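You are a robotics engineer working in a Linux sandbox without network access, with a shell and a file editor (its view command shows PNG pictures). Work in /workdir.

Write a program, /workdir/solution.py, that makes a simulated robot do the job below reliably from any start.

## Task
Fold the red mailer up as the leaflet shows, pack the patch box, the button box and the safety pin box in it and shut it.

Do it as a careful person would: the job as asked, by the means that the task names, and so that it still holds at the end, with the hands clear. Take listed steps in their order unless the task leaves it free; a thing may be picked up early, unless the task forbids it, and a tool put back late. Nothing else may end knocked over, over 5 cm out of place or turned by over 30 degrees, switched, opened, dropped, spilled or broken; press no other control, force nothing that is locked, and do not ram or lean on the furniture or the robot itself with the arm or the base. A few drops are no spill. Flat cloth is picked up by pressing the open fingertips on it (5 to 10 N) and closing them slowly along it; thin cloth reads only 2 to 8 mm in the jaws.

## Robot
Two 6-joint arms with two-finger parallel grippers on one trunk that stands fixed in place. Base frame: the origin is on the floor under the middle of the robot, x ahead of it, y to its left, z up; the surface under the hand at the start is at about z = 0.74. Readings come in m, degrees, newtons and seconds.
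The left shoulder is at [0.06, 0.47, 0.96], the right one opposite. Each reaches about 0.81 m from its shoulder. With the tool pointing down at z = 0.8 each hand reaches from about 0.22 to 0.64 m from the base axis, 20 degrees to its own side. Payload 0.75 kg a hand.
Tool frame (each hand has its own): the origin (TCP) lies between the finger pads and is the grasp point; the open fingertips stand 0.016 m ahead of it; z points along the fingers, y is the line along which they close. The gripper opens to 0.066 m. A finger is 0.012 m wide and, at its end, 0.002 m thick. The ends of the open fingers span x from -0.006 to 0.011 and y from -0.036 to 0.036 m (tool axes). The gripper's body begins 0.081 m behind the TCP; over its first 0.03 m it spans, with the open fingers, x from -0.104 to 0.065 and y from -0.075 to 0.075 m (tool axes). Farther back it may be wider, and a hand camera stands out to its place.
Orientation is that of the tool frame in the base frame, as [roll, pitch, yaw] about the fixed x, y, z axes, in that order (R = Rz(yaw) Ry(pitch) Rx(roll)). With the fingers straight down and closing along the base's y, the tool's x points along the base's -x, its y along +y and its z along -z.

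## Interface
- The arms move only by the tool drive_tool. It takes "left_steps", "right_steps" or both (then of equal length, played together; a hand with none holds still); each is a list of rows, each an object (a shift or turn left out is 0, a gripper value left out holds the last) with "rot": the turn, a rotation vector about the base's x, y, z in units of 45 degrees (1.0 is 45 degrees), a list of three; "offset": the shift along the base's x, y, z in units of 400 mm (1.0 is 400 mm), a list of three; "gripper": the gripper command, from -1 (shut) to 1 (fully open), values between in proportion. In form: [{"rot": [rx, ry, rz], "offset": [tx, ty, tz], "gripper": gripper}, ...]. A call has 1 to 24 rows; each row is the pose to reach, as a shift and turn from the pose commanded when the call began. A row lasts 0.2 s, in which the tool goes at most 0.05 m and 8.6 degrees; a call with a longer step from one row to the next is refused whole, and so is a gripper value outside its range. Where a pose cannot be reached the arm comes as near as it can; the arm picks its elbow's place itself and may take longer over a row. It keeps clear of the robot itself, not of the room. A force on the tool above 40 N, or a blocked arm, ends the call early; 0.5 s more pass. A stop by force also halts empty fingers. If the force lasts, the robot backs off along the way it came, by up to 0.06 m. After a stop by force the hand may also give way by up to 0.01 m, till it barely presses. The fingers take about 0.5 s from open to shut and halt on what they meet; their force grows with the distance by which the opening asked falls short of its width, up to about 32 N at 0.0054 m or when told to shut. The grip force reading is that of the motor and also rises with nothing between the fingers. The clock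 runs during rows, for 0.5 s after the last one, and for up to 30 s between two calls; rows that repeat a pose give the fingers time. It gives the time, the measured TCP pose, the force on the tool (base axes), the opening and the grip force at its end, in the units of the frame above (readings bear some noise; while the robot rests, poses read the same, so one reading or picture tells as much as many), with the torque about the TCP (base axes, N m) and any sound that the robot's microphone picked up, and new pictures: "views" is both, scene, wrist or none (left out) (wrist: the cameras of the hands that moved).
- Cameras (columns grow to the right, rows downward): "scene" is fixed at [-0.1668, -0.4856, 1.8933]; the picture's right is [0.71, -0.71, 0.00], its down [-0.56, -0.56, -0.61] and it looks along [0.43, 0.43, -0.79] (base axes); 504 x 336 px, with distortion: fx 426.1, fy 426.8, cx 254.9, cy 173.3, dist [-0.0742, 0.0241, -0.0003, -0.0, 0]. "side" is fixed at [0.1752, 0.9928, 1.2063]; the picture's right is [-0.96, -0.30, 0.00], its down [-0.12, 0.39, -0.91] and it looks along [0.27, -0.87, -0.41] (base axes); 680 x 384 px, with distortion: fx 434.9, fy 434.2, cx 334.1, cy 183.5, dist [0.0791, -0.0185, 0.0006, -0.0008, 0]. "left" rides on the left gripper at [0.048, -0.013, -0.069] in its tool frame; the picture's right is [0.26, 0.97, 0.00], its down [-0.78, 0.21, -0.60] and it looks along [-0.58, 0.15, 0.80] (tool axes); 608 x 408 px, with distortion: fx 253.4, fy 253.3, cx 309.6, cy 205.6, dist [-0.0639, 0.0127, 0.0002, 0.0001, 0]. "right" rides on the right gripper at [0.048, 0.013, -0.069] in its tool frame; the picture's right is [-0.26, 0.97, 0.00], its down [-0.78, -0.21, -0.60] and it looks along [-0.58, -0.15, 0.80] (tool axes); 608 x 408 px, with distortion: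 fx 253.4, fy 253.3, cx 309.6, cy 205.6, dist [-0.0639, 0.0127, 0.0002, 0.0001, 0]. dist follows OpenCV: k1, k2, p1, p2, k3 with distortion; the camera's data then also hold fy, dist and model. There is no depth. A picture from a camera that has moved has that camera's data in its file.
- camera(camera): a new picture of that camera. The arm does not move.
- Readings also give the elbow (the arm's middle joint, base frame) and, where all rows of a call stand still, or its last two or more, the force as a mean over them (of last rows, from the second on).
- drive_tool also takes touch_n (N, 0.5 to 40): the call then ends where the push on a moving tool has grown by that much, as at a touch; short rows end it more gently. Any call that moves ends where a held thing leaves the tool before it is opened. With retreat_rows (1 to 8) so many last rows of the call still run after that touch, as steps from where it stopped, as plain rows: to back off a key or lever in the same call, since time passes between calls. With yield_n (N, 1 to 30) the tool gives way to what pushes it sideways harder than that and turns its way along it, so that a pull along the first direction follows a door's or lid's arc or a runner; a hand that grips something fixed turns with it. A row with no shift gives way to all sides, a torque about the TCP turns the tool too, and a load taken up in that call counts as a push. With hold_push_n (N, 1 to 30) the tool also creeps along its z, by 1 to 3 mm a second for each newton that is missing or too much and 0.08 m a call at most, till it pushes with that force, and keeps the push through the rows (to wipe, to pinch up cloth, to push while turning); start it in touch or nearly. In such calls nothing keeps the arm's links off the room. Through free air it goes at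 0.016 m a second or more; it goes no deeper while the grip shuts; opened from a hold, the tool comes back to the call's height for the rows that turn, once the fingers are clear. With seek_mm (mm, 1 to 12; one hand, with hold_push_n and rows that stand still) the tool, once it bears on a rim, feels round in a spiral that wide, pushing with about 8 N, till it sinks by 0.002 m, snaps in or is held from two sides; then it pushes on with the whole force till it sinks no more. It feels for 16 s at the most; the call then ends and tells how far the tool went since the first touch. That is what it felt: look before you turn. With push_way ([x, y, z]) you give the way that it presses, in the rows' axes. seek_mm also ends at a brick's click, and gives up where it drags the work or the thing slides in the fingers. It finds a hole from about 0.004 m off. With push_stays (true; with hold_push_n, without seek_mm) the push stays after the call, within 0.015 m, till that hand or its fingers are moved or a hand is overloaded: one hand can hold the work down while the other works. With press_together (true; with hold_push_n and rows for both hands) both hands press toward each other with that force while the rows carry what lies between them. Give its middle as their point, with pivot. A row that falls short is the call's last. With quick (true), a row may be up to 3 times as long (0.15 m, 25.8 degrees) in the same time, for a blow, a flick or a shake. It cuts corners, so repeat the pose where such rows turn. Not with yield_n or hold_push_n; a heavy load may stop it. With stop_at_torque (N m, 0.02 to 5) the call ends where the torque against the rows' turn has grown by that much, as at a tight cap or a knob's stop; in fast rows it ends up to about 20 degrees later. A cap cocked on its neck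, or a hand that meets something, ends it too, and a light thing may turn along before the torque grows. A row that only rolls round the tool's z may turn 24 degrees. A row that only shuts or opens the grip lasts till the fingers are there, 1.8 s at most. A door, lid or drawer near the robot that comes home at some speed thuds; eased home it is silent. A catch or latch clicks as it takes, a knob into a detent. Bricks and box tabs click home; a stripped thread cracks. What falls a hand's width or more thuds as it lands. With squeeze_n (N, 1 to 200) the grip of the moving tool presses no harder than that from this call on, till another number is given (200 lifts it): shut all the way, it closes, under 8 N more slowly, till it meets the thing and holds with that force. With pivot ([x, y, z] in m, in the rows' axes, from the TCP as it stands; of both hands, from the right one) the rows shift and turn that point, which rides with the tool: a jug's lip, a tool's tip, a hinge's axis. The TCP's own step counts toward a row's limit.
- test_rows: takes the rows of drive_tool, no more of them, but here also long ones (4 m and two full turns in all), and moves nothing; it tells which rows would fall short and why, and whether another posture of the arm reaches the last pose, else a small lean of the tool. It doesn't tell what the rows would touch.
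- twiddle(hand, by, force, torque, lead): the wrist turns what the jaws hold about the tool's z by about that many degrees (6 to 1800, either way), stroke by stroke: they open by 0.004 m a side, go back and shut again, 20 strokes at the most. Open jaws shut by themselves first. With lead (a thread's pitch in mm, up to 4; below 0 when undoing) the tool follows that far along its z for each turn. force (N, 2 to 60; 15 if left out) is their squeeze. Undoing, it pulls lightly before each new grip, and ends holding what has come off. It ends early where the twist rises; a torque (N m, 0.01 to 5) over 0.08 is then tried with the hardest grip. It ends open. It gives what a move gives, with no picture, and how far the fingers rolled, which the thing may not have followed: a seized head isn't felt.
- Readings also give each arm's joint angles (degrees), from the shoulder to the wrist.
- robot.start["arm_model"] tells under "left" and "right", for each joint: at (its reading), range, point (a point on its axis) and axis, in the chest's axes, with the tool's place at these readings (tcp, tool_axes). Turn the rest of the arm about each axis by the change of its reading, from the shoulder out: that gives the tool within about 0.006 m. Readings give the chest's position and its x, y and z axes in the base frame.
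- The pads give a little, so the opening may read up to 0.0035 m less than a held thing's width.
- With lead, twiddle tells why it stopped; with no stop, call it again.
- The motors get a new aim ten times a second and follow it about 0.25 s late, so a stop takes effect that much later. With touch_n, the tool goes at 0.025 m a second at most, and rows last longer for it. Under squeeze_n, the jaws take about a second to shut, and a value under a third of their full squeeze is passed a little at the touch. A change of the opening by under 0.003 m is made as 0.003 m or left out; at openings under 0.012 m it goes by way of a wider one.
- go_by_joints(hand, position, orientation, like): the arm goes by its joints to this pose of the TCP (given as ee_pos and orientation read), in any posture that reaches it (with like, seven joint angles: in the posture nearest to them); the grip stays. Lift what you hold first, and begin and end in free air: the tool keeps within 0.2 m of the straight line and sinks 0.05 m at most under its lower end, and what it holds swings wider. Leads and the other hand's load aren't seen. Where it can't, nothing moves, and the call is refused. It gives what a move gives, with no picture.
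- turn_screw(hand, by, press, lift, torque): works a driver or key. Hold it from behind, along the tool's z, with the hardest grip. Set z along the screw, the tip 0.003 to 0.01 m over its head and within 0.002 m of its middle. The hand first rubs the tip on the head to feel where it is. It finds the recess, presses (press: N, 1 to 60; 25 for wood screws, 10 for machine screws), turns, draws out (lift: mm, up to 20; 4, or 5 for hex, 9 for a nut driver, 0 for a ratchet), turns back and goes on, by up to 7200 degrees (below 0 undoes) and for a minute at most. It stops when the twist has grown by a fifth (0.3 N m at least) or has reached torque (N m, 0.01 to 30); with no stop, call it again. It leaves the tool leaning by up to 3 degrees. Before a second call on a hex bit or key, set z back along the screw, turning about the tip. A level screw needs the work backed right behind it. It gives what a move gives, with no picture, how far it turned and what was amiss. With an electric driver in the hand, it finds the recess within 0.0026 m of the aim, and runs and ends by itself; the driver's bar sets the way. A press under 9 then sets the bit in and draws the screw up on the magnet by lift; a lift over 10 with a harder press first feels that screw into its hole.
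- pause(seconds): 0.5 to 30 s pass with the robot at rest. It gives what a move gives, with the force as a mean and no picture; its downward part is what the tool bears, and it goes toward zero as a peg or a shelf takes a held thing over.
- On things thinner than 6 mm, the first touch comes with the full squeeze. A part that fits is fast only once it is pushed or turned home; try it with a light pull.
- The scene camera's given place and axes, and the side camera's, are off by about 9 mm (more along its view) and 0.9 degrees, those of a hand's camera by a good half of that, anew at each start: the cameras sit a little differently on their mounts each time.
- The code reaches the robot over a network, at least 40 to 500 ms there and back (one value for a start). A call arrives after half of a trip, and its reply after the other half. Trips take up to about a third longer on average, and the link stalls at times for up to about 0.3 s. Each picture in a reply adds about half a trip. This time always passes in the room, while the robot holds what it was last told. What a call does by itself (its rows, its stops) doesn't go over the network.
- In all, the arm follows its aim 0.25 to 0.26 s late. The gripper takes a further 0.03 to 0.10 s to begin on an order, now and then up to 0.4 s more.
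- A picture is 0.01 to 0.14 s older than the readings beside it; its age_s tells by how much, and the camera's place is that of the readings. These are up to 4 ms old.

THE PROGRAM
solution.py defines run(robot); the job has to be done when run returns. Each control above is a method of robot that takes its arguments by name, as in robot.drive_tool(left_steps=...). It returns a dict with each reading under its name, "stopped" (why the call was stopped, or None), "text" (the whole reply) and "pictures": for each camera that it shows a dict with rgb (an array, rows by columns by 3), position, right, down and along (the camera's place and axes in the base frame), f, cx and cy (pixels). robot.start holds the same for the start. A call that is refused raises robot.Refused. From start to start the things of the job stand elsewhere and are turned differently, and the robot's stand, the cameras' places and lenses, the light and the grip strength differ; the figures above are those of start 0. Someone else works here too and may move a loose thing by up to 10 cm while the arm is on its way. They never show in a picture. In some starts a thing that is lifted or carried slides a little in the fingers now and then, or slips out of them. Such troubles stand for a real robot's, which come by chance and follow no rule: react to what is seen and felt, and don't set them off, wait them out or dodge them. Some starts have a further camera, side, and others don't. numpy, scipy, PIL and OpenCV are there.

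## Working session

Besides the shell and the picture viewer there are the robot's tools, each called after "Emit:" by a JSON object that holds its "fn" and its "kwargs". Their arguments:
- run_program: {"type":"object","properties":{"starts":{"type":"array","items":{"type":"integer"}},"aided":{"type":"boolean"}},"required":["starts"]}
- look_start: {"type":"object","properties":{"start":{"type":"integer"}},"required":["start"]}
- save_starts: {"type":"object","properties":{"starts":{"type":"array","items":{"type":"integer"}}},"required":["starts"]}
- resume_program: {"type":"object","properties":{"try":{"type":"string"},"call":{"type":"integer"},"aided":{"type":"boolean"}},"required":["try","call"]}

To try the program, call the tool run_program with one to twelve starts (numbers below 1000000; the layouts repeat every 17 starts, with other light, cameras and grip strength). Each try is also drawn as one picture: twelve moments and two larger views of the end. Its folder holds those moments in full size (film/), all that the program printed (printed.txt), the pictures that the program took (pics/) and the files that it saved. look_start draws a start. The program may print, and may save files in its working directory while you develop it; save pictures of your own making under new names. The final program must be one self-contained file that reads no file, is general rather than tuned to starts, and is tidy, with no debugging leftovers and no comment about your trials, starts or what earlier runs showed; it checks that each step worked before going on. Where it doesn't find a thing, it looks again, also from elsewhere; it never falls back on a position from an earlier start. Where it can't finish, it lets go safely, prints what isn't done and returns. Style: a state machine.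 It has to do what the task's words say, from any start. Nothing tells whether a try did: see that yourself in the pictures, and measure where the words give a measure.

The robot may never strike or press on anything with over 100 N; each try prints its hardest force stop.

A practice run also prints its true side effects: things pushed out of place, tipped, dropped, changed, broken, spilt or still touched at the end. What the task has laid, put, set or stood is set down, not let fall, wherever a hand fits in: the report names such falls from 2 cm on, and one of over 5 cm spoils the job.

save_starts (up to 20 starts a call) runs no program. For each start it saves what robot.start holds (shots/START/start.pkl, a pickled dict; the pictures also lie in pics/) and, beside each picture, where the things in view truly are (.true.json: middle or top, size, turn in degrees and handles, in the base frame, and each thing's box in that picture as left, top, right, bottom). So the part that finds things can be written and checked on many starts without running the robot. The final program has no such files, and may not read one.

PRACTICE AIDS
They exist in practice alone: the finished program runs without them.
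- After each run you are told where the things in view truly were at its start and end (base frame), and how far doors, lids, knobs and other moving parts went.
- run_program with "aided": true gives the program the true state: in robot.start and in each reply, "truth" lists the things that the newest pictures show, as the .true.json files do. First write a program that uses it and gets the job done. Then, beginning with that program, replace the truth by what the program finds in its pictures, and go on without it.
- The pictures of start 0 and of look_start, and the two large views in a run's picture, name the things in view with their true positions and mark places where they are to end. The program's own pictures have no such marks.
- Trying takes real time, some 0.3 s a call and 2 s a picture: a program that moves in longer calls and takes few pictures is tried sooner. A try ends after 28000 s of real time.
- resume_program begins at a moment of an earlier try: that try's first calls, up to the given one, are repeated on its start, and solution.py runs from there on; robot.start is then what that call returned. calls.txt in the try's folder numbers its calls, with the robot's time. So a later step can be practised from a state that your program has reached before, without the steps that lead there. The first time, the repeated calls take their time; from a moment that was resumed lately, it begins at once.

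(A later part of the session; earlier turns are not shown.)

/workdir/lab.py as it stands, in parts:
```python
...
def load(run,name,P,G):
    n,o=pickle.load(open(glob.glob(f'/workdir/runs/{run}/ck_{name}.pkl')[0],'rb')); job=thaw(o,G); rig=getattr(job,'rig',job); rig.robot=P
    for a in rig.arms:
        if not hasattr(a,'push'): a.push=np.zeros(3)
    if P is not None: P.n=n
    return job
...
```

View /workdir/runs/071_start54/film.png

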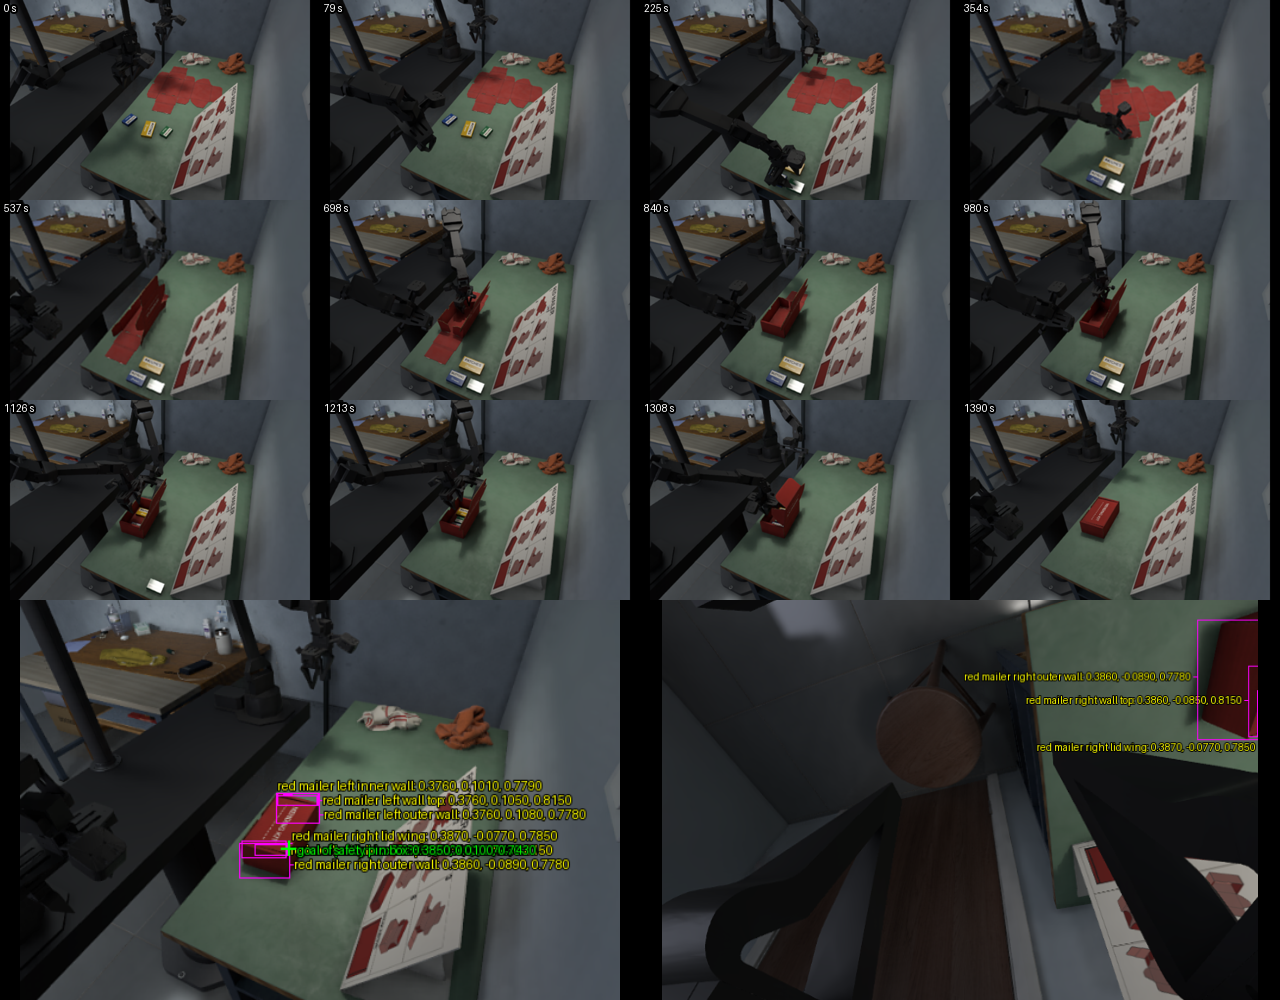

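```bash
cd /workdir && ls runs/071_start54/pics | tail -8 && cat > endv.py <<'E'
import sys,glob,json,numpy as np,cv2
run=sys.argv[1]; tiles=[]
def crop(f,P,half,size=210):
    d=json.load(open(f[:-4]+'.json')); im=cv2.imread(f)
    g=lambda *k:next(d[x] for x in k if x in d)
    t=np.array(g('position')); R=np.array([d['right'],d['down'],d['along']]); v=R@(P-t); f_=g('f','fx')
    u,w=d['cx']+f_*v[0]/v[2],d['cy']+f_*v[1]/v[2]; h=f_*half/v[2]
    M=np.array([[size/2/h,0,size/2-u*size/2/h],[0,size/2/h,size/2-w*size/2/h]])
    o=cv2.warpAffine(im,M,(size,size),flags=cv2.INTER_CUBIC).astype(float)
    return (255*np.clip(o/np.percentile(o,99),0,1)**0.7).astype('uint8')
for d in sorted(glob.glob(f'runs/{run}_start*'),key=lambda s:int(s.split('start')[1])):
    row=[crop(sorted(glob.glob(d+f'/pics/*_{c}.png'))[-1],np.array([.375,.008,.79]),.13) for c in ('scene','left','right')]
    cv2.putText(row[0],d.split('start')[1],(3,16),0,.6,(0,255,255),2); tiles.append(np.hstack(row))
if len(tiles)%2: tiles.append(tiles[0]*0)
cv2.imwrite('v/end.png',np.vstack([np.hstack(tiles[i:i+2]) for i in range(0,len(tiles),2)]))
E
python3 endv.py 071
```

```text
747_right.json
747_right.png
762_scene.json
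762_scene.png
763_left.json
763_left.png
764_right.json
764_right.png
```

View /workdir/v/end.png

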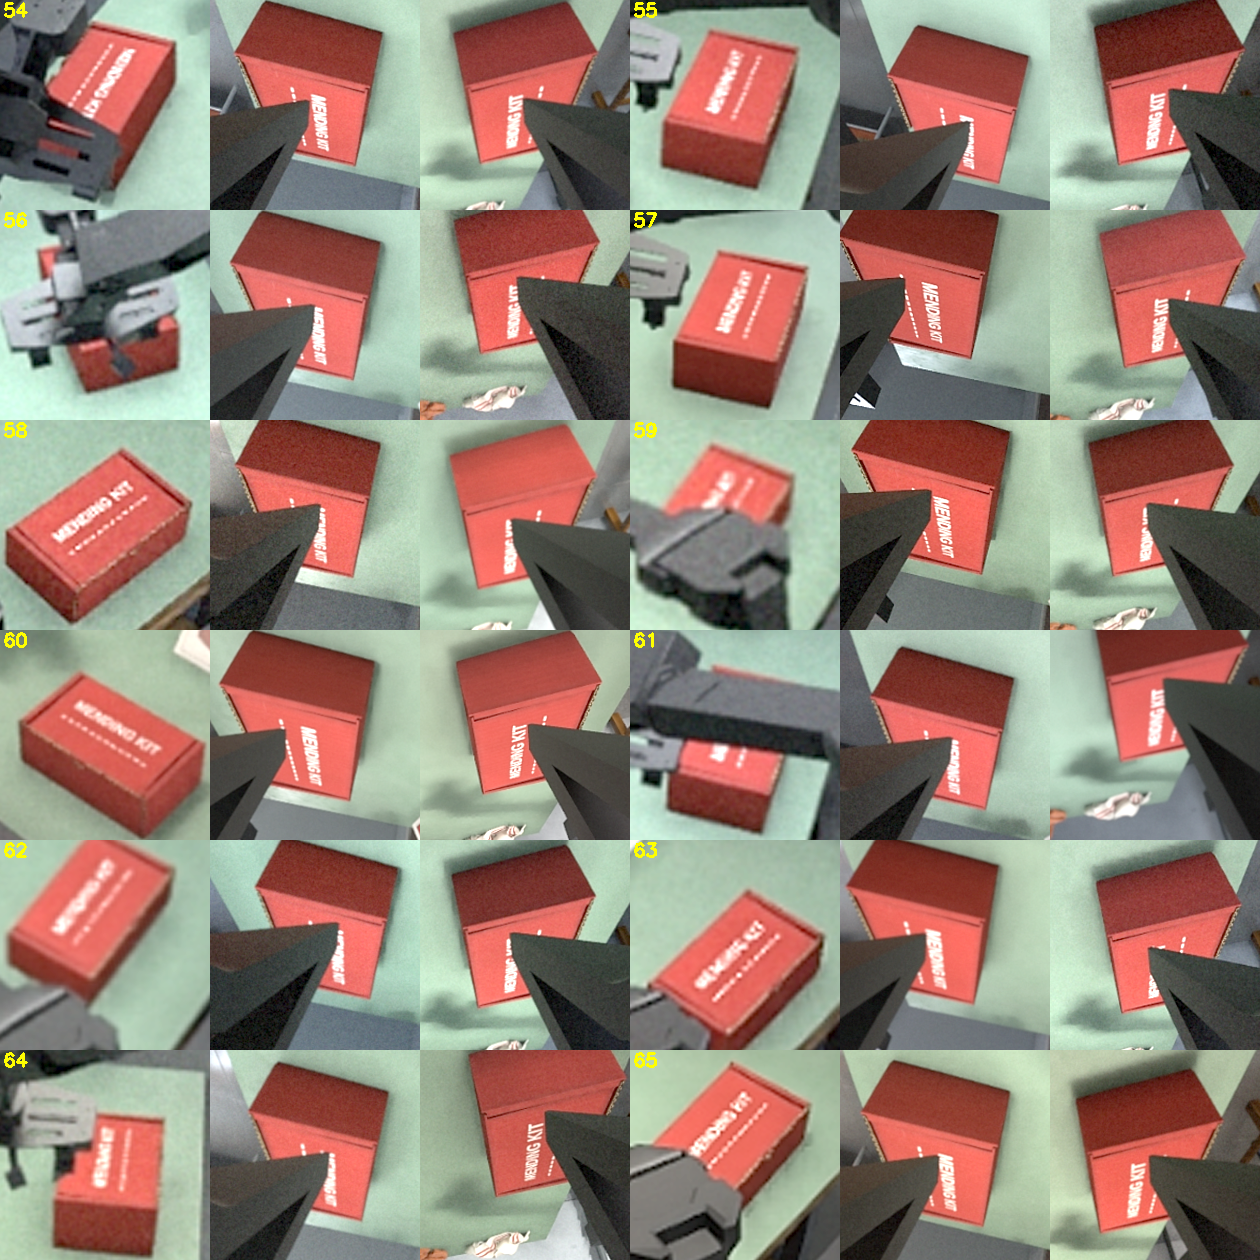

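```bash
cd /workdir && cat src/c_arm.py && sed -n 40,170p src/a_geometry.py
```

```text
PLAY = A([0.19, 0.47, 0.42, 0.2, 0.21, 0.22])
PLAY_PER_LOAD = A([0, 0.09, 0, 0, 0, 0])
SAG_PER_LOAD = A([0, 0.205, 0.09, 0.68, 0.38, 0])
GIVE = A([0.44, 0.2, 0.2, 0.7, 0.42, 2.0])
ROLL_SHORT = A([0, 0, 0, 0, 0, 9])
TIP_IN_TOOL = A([0.0033, 0, 0.0162])
UPPER_ARM, FOREARM, HAND = A([0.05955, 0, 0.3]), 0.3, 0.1997
OPEN = 0.066


def flipped(q):
    """The joint angles that give the same pose with the wrist bent the other way."""
    return wrap(q * [1, 1, 1, 1, -1, 1] + [0, 0, 0, 180, 0, 180])


class SceneCamera:
    """The fixed camera and the correction found for its place."""

    side, slack, blur = 'scene', (0.0012, 0.0006), (3e-4, 2e-4)
    doubts = A([0.01] * 3 + [0.015] * 3)

    def __init__(self, start):
        view = View(start['pictures']['scene'])
        self.given = self.t, self.R = view.t, view.R
        self.sights = []

    def adjust(self, v):
        self.t, self.R = self.given[0] + v[:3], rotm(v[3:]) @ self.given[1]
        return []

    def camera(self, q=None):
        return self.t, self.R


class Arm:
    """One arm: its kinematics, the corrections found for them, its readings and its last command.

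    The tip frame has the tool's axes and lies midway between the very ends of the fingers."""

    slack, blur, far = (0.0007, 0.003), (3e-4, 1e-3), 0.61
    doubts = A([0.7, 0.7, 0.8, 2.0, 2.0, 4.0] + [0.002] * 3 + [0.005] * 3 + [0.01] * 3)

    def __init__(self, side, start):
        self.side, self.s = side, 1 if side == 'left' else -1
        model = start['arm_model'][side]
        self.shoulder = A(model['point'][1]) + A(start['chest position']).round(3)
        self.limits = np.delete(A(model['range']), 2, 0)
        self.offsets, self.shift = np.zeros(6), np.zeros(3)
        self.read(start)
        view = View(start['pictures'][side])
        p, R = self.forward(self.q)
        self.lens_R, self.lens_t = R.T @ view.R, R.T @ (view.t - p)
        self.lens_given = self.lens_R, self.lens_t
        self.tip_R, self.tip_t = self.lens_R.T, self.lens_R.T @ (TIP_IN_TOOL - self.lens_t)
        self.grip, self.push = OPEN, np.zeros(3)
        self.command, self.aim, self.way, self.trim = (p, R), self.q.copy(), np.zeros(6), np.zeros(6)
        self.goal = self.tip()
        self.sights, self.finger_fits, self.clicks = [], [], 0

    def adjust(self, v):
        """Takes these corrections, and gives how badly the fingertips that were seen would then sit on the hand."""
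        self.offsets, self.shift = v[:6], v[6:9]
        self.lens_t, self.lens_R = self.lens_given[1] + v[9:12], rotm(v[12:]) @ self.lens_given[0]
        return (self.lens_t + self.lens_R @ self.tip_t - TIP_IN_TOOL) / 0.0005 if self.finger_fits else []

    def chain(self, q):
        R1 = rz(-self.s * q[0])
        R2 = R1 @ rot(EY, q[1])
        R3 = R2 @ rot(EY, q[2])
        R4 = R3 @ rz(-self.s * q[3])
        R = R4 @ rot(EY, q[4]) @ rz(-self.s * q[5])
        elbow = self.shoulder + R2 @ UPPER_ARM
        wrist = elbow + R3[:, 2] * FOREARM
        axes = A([-self.s * EZ, R1[:, 1], R1[:, 1], -self.s * R3[:, 2], R4[:, 1], -self.s * R[:, 2]])
        return A([self.shoulder, self.shoulder, elbow, wrist, wrist, wrist]), axes, wrist + R[:, 2] * HAND, R

    def forward(self, q):
        return self.chain(q)[2:]

    def jacobian(self, q):
        points, axes, p, _ = self.chain(q)
        return np.vstack([np.cross(axes, p - points).T, axes.T]) * math.radians(1)

    def inverse(self, p, R, like=None):
        """Joint angles for a pose of the tool: with the wrist bent down, or nearest to the angles `like`."""
        w = p - R[:, 2] * HAND - self.shoulder
        a, b, d = np.linalg.norm(UPPER_ARM), FOREARM, np.linalg.norm(w)
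        if d > a + b:
            return None
        azimuth = math.degrees(math.atan2(w[1], w[0]))
        upper = math.degrees(math.acos(w[2] / d) - math.acos((a * a + d * d - b * b) / (2 * a * d)))
        bend = 180 - math.degrees(math.acos((a * a + b * b - d * d) / (2 * a * b)))
        kink = math.degrees(math.atan2(UPPER_ARM[0], UPPER_ARM[2]))
        M = (rz(azimuth) @ rot(EY, upper + bend)).T @ R
        wrist = np.degrees([math.atan2(M[1, 2], M[0, 2]), math.acos(np.clip(M[2, 2], -1, 1)),
                            math.atan2(M[2, 1], -M[2, 0])])
        q = A([-self.s * azimuth, upper - kink, bend + kink,
               -self.s * wrist[0], wrist[1], -self.s * wrist[2]])
        if like is None:
            return q
        ways = [like + wrap(v - like) for v in (q, flipped(q))]
        return min(ways, key=lambda v: abs(v - like).sum())

    def read(self, reply):
        """Takes in a reply; the joint angles are sharpened by the finer reading of the tool's pose."""
        q = np.delete(A(reply[self.side + '_joint angles'], float), 2)
        seen = Rotation.from_euler('xyz', reply[self.side + '_orientation'], degrees=True).as_matrix()
        p, R = self.forward(q)
        weight = np.repeat([1 / 1e-4, 1 / 7e-4], 3)
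        J = self.jacobian(q) * weight[:, None]
        miss = np.append(A(reply[self.side + '_ee_pos']) - p, rotv(seen @ R.T)) * weight
        self.q = q + np.linalg.solve(J.T @ J + np.eye(6) / 0.04 ** 2, J.T @ miss)
        self.width, self.squeeze = reply[self.side + '_width'], reply[self.side + '_grip_force']
        self.force = A(reply[self.side + '_contact_force'])

    def camera(self, q=None):
        p, R = self.forward((self.q if q is None else q) + self.offsets)
        return p + self.shift + R @ self.lens_t, R @ self.lens_R

    def tip(self, q=None):
        p, R = self.camera(q)
        return p + R @ self.tip_t, R @ self.tip_R

    def solve(self, p, R, like=None):
        """The joint readings at which the tip frame truly has this pose, or None; the roll may fall a little short."""
        tool = R @ self.tip_R.T @ self.lens_R.T
        q = self.inverse(p - R @ self.tip_R.T @ self.tip_t - tool @ self.lens_t - self.shift, tool, like)
        if q is None:
            return None
        q = q - self.offsets
        allowed = np.clip(q, self.limits[:, 0] + 2, self.limits[:, 1] - 2)
        return allowed if np.all(abs(q - allowed) <= ROLL_SHORT) else None

    def loads(self, q):
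        """The torques that the arm's own weight puts on its joints."""
        points, axes, p, R = self.chain(q)
        shoulder, elbow, wrist = points[1:4]
        masses = ((0.8, shoulder + (elbow - shoulder) * 0.7), (0.32, elbow + (wrist - elbow) * 0.35),
                  (0.42, elbow + (wrist - elbow) * 0.85), (0.115, wrist + R[:, 2] * 0.045),
                  (0.6, p + R @ A([-0.02, 0, -0.1])))
        return A([sum(axes[j] @ np.cross(c - points[j], -9.81 * m * EZ) for m, c in masses[max(j - 1, 0):])
                  for j in range(6)])

    def give(self, q, push):
        """How far the soft joints must be commanded beyond q for the fingertips to push with this force."""
        points, axes, p, R = self.chain(q)
        return GIVE * (np.cross(axes, p + R @ TIP_IN_TOOL - points) @ push)

    def lead(self, q):
        """The tool pose to command so that the joints, which sag and trail by their friction, come to q.

        The shoulder of a hand that bears down is always led downward, lest the hand lose its hold."""
        change = q - self.aim
        moves = abs(change) > 0.04
        self.trim = np.where(moves & (change * self.way < 0), 0, self.trim)
        self.way = np.where(moves, np.sign(change), self.way)
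        if self.push[2] < -7:
            self.way[1] = 1
        self.aim = np.where(moves, q, self.aim)
        load = self.loads(q)
        return self.forward(q + (PLAY + PLAY_PER_LOAD * abs(load)) * self.way - SAG_PER_LOAD * load + self.trim)

    def halt(self):
        """Notes that the robot has stopped this arm and now commands it to where it is."""
        self.command, self.goal, self.aim = self.forward(self.q), self.tip(), self.q.copy()
        self.push, self.trim = np.zeros(3), np.zeros(6)

    def correct(self):
        """Has the next command take out what the joints of a hand in free air are still short of."""
        q = self.solve(*self.goal, self.aim)
        miss = q - self.q
        off = abs(miss) > 0.07
        self.trim = np.where(off, np.where(miss * self.way > 0, self.trim + miss, 0), self.trim)
        self.way, self.aim = np.where(off, np.sign(miss), self.way), q

    def reaches(self, poses):
        """Whether the hand can go through these poses in turn, away from its limits, the stand and the leaflet."""
        q = None
        for p, R, *_ in poses:
            q = self.solve(p, R, q)
            if q is None or q[1] > 64 or q[2] < 28 or abs(q[4]) < 12 or abs(q[5]) > 166:
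                return False
            x, _, z = (p + HAND_POINTS @ R.T).T
            if np.any((x < 0.2) & (z < 0.845)) or np.any(x > self.far + 0.3 * (z - TABLE)):
                return False
        return True

    def find_fingers(self, view):
        """Finds where the fingertips lie before the hand's camera."""
        fits = [fit_pose(view, self.tip_R, self.tip_t + A([across, 0, deeper]), lambda eye: finger_edges(self.width),
                         finger_on_light, (40, 25, 12, 6, 3), (0.005, 0.01))
                for across, deeper in itertools.product((0, -0.006, 0.006), (0, -0.009, 0.009))]
        fit = max(filter(None, fits), key=lambda found: found['hits'], default=None)
        if fit and fit['hits'] > 60:
            self.finger_fits.append(np.append(fit['t'], rotv(fit['R'] @ self.lens_given[0])))
            usual = np.median(self.finger_fits, 0)
            self.tip_R, self.tip_t = rotm(usual[3:]) @ self.lens_given[0].T, usual[:3]
            self.goal = self.tip(self.aim)


def calibrate(eyes, places):
    """Fits joint offsets, camera mounts and the blank's places to all sights of the flat blank.

    Gives the places and by how much the sights still disagree."""
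    cuts = np.cumsum([len(eye.doubts) for eye in eyes])

    def shifted(x):
        return [Place(p.x + dx / 100, p.y + dy / 100, p.yaw + turn)
                for p, (dx, dy, turn) in zip(places, x[cuts[-1]:].reshape(-1, 3))]

    def misses(x):
        moved, out = shifted(x), [x[:cuts[-1]], x[cuts[-1]:] / 10]
        for eye, v in zip(eyes, np.split(x, cuts)):
            out.append(eye.adjust(v * eye.doubts))
            for q, index, fit, root in eye.sights:
                t, R = eye.camera(q)
                dR = R.T @ moved[index].R @ fit['R'].T
                out.append(root @ np.append(R.T @ (moved[index].t - t) - dR @ fit['t'], rotv(dR)))
        return np.concatenate(out)

    best = least_squares(misses, np.zeros(cuts[-1] + 3 * len(places)), loss='soft_l1', f_scale=2, max_nfev=100)
    return shifted(best.x), math.sqrt(np.mean(misses(best.x)[len(best.x):] ** 2))


def sight(eye, q, view, place, index):
    """Notes how this camera sees the flat blank, for the calibration."""
    fit = fit_blank(view, place)
    if fit:
        spread = np.linalg.inv(fit['info']) * 0.8 ** 2 + np.diag(np.repeat(eye.blur, 3) ** 2)
        eye.sights.append((q, index, fit, np.linalg.cholesky(np.linalg.inv(spread)).T))
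    return fit


def hand_points(gap):
    """Points on the fingers and the body of a hand, in its tip frame."""
    points = [(x, s * (gap * 500 + y), -d) for d in range(0, 98, 6) for s in (1, -1)
              for x in np.linspace(-4.9 - 0.357 * d, 4.9 + 0.205 * d, 5) for y in (0.097 * d, 2.3 + 0.415 * d)]
    for low, high in (((-32, -77, -127), (32, 77, -97)), ((-104, -22, -150), (-30, 22, -97)),
                      ((32, -28, -115), (65, 28, -85))):
        points += itertools.product(*(np.linspace(a, b, (b - a) // 9 + 2) for a, b in zip(low, high)))
    return A(points) / 1000


HAND_POINTS = hand_points(OPEN)


class Rig:
    """Both arms, moved along paths of their true fingertips."""

    def __init__(self, robot):
        self.robot = robot
        self.left, self.right = Arm('left', robot.start), Arm('right', robot.start)
        self.arms = (self.left, self.right)

    def take(self, reply):
        for arm in self.arms:
            arm.read(reply)
        return reply

    def wait(self, seconds):
        self.take(self.robot.pause(seconds=seconds))

    def look(self, *eyes):
        self.wait(0.5)
        views = [View(self.robot.camera(camera=eye.side)['pictures'][eye.side]) for eye in eyes]
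        for eye, view in zip(eyes, views):
            (view.t, view.R), view.slack = eye.camera(), eye.slack
        return views

    def move(self, arm, *path, step=0.025, turn=6.0, carrying=False, **options):
        """Goes through waypoints (point, axes, opening, push); None keeps a value, and no push is none."""
        rows, last = [], (*arm.goal, arm.grip, arm.push)
        for leg, point in enumerate(path, 1):
            p0, R0, grip0, push0 = last
            p, R, grip, push = last = [old if new is None else new for new, old in zip((*point, np.zeros(3)), last)]
            count = math.ceil(max(1, np.linalg.norm(p - p0) / step, turn_between(R0, R) / turn,
                                  np.linalg.norm(push - push0) / 6) - 1e-3)
            shares = np.arange(1, count + 1) / count
            if leg == len(path):
                shares = np.append(shares[:-1], 1 - A([0.45, 0.15, 0]) / count)
            for s in shares:
                pose = p0 + (p - p0) * s, rotm(rotv(R @ R0.T) * s) @ R0
                q = arm.solve(*pose, rows[-1][1] if rows else arm.aim)
                if q is None:
                    raise Stopped(arm, f'the {arm.side} hand cannot reach {pose[0].round(3)}')
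                rows.append((pose, q, grip0 + (grip - grip0) * s, push0 + (push - push0) * s))
        first, size = 0, math.ceil(len(rows) / math.ceil(len(rows) / 24))
        while first < len(rows):
            (p0, R0), steps = arm.command, []
            for arm.goal, q, arm.grip, arm.push in rows[first:first + size]:
                arm.command = p, R = self.within_row(arm.command, arm.lead(q + arm.give(q, arm.push)))
                steps.append(dict(offset=((p - p0) / 0.4).tolist(), rot=(rotv(R @ R0.T) / math.radians(45)).tolist(),
                                  gripper=float(np.clip(2 * arm.grip / OPEN - 1, -1, 1))))
            reply = self.take(self.robot.drive_tool(**{arm.side + '_steps': steps}, **options))
            arm.clicks += sum(line.count('click') for line in reply['text'].split('\n') if 'heard' in line)
            if not reply['stopped'] and 'short by' not in reply['text']:
                first += size
                continue
            row = re.search(r'row (\d+).*held thing', reply['stopped'] or '')
            if carrying or not row:
                raise self.halted(arm, reply['stopped'])
            self.recover(arm)
            first = min(first + int(row.group(1)), len(rows) - 1)

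    def other(self, arm):
        return self.left if arm is self.right else self.right

    def halted(self, arm, why):
        """Notes that a move has ended early; a stop of one arm halts both."""
        for each in self.arms if why else [arm]:
            each.halt()
        return Stopped(arm, why or f'the {arm.side} hand fell short')

    def recover(self, arm):
        """After a stop that came only from card settling in the jaws, gives both arms their commands back."""
        other = self.other(arm)
        pose = *other.goal, None, other.push
        other.halt()
        self.move(other, pose, step=0.005)
        self.jump(arm, arm.tip(), arm.q)

    @staticmethod
    def within_row(old, new):
        share = min(1, 0.049 / (np.linalg.norm(new[0] - old[0]) + 1e-9),
                    8.5 / (turn_between(old[1], new[1]) + 1e-9))
        return old[0] + (new[0] - old[0]) * share, rotm(rotv(new[1] @ old[1].T) * share) @ old[1]

    def jump(self, arm, pose, like=None):
        """Goes by the joints through free air; afterwards the commanded pose is known exactly."""
        q = arm.solve(*pose[:2], like)
        if q is None:
            raise Stopped(arm, f'the {arm.side} hand cannot reach {pose[0].round(3)}')
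        arm.aim, arm.trim = arm.q.copy(), np.zeros(6)
        tool, axes = arm.lead(q)
        try:
            reply = self.take(self.robot.go_by_joints(
                hand=arm.side, position=tool.tolist(), like=np.insert(q, 2, 0).tolist(),
                orientation=Rotation.from_matrix(axes).as_euler('xyz', degrees=True).tolist()))
        except self.robot.Refused as refusal:
            arm.aim = arm.q.copy()
            raise Stopped(arm, str(refusal)) from refusal
        if reply['stopped']:
            raise self.halted(arm, reply['stopped'])
        arm.command, arm.goal, arm.push = (tool, axes), tuple(pose[:2]), np.zeros(3)

    def settle(self, arm):
        """Takes out what is left of the error of a hand that hangs in free air."""
        for allowed in (0.001, 0.001, 0.0012, 0.0015, 0.002, 0.0025):
            p, R = arm.tip()
            if np.linalg.norm(p - arm.goal[0]) < allowed and turn_between(R, arm.goal[1]) < 1.2:
                return
            arm.correct()
            self.move(arm, (None, None, None))




def unit(v):
    v = A(v, float)
    return v / np.linalg.norm(v)


def rotm(v):
    return cv2.Rodrigues(A(v, float))[0]


def rotv(R):
    return Rotation.from_matrix(R).as_rotvec()


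def rot(axis, deg):
    return rotm(unit(axis) * math.radians(deg))


def rz(deg):
    return rot(EZ, deg)


def cosd(a):
    return math.cos(math.radians(a))


def sind(a):
    return math.sin(math.radians(a))


def wrap(a, period=360):
    return (a + period / 2) % period - period / 2


def turn_between(R0, R1):
    return math.degrees(np.linalg.norm(rotv(R1 @ R0.T)))


def aim(azimuth, tilt, roll=0):
    """Axes of a hand whose fingers lean by tilt from straight down toward azimuth.

    With no roll the fingers lie side by side and the hand's camera is beneath them; a roll of 90
    puts one finger under the other and the camera on the left."""
    return rz(azimuth) @ rot(EY, -tilt) @ np.diag([-1.0, 1.0, -1.0]) @ rz(roll)


def arc(cx, cy, r, a0, a1):
    return [(cx + r * cosd(a), cy + r * sind(a)) for a in np.linspace(a0, a1, 5)]


def make_panels():
    """name: (parent, point on the crease, its axis, outline), all as the blank lies flat."""
    panels = {}

    def add(name, parent, pivot, axis, outline):
        poly = A(outline, float) / 1000
        if cv2.contourArea(poly.astype('float32'), True) < 0:
            poly = poly[::-1]
        panels[name] = (parent, A([*pivot, 1.5]) / 1000, A(axis, float), poly)

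    add('base', None, (0, 0), EZ, [(-59, -98.3), (59, -98.3), (59, 98.3), (-59, 98.3)])
    add('front', 'base', (-59, 0), EY,
        [(-59, -95), (-59, 95), (-132, 95)] + arc(-132, 0, 10, 90, -90) + [(-132, -95)])
    add('back', 'base', (59, 0), -EY, [(59, -95), (59, 95), (132.2, 95), (132.2, -95)])
    add('lid', 'back', (132.2, 0), -EY, [(132.2, -87.2), (132.2, 87.2), (247, 87.2), (247, -87.2)])
    add('tuck', 'lid', (247, 0), -EY,
        [(247, -82.3), (247, 82.3)] + arc(294.7, 64.3, 18, 90, 0) + arc(294.7, -64.3, 18, 0, -90))
    ear = [(62, 95), (130, 95), (127.5, 125), (114, 149.8), (62, 149.8)]
    wing = [(134, 87.2), (239.5, 87.2), (217, 151), (183, 151), (170, 142), (159.7, 133),
            (147.7, 119.4), (138.3, 104)]
    for side, s in (('l', 1), ('r', -1)):
        for name, parent, y, k, outline in (
                ('fe', 'front', 95, -1, ear), ('be', 'back', 95, 1, ear), ('w', 'lid', 87.2, 1, wing),
                ('o', 'base', 98.3, 1, [(-60.2, 98.3), (60.2, 98.3), (60.2, 171.3), (-60.2, 171.3)]),
                ('t', side + 'o', 171.3, 1, [(-57, 171.3), (57, 171.3), (57, 178.2), (-57, 178.2)]),
                ('i', side + 't', 178.2, 1, [(-56, 178.2), (56, 178.2), (53.2, 248.5), (-53.2, 248.5)])):
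            add(side + name, parent, (0, s * y), s * EX, [(k * u, s * v) for u, v in outline])
    return panels


PANELS = make_panels()


def panel_frames(angles):
    """name: (R, t), which take a panel from the flat blank to its place at these crease angles."""
    frames = {}
    for name, (parent, pivot, axis, _) in PANELS.items():
        if parent is None:
            frames[name] = (np.eye(3), np.zeros(3))
        else:
            R = rot(axis, angles.get(name, 0.0))
            Rp, tp = frames[parent]
            frames[name] = (Rp @ R, tp + Rp @ (pivot - R @ pivot))
    return frames


def on(panel, point, angles):
    """Where a point of the flat blank comes to lie when it goes with this panel."""
    R, t = panel_frames(angles)[panel]
    return R @ A(point, float) + t * 1000


class Place:
    """Where the mailer's base lies on the table."""

    def __init__(self, x, y, yaw):
        self.x, self.y, self.yaw = x, y, yaw
        self.R, self.t = rz(yaw), A([x, y, TABLE])

    def at(self, *mm):
        return self.t + self.R @ np.ravel(mm) / 1000

    def pose(self, point, R, grip=0, push=(0, 0, 0)):
        """Takes (point, axes, opening in mm, push in N) from the mailer's frame to the robot's."""
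        return self.at(point), self.R @ R, grip / 1000, self.R @ A(push, float)

    def local(self, p):
        return (A(p) - self.t) @ self.R * 1000

    def toward(self, other, share, turn=None):
        return Place(*(self.t + (other.t - self.t) * share)[:2],
                     self.yaw + wrap(other.yaw - self.yaw) * (share if turn is None else turn))

    def near(self, other, metres, degrees):
        return np.linalg.norm(self.t - other.t) < metres and abs(wrap(self.yaw - other.yaw)) < degrees
```

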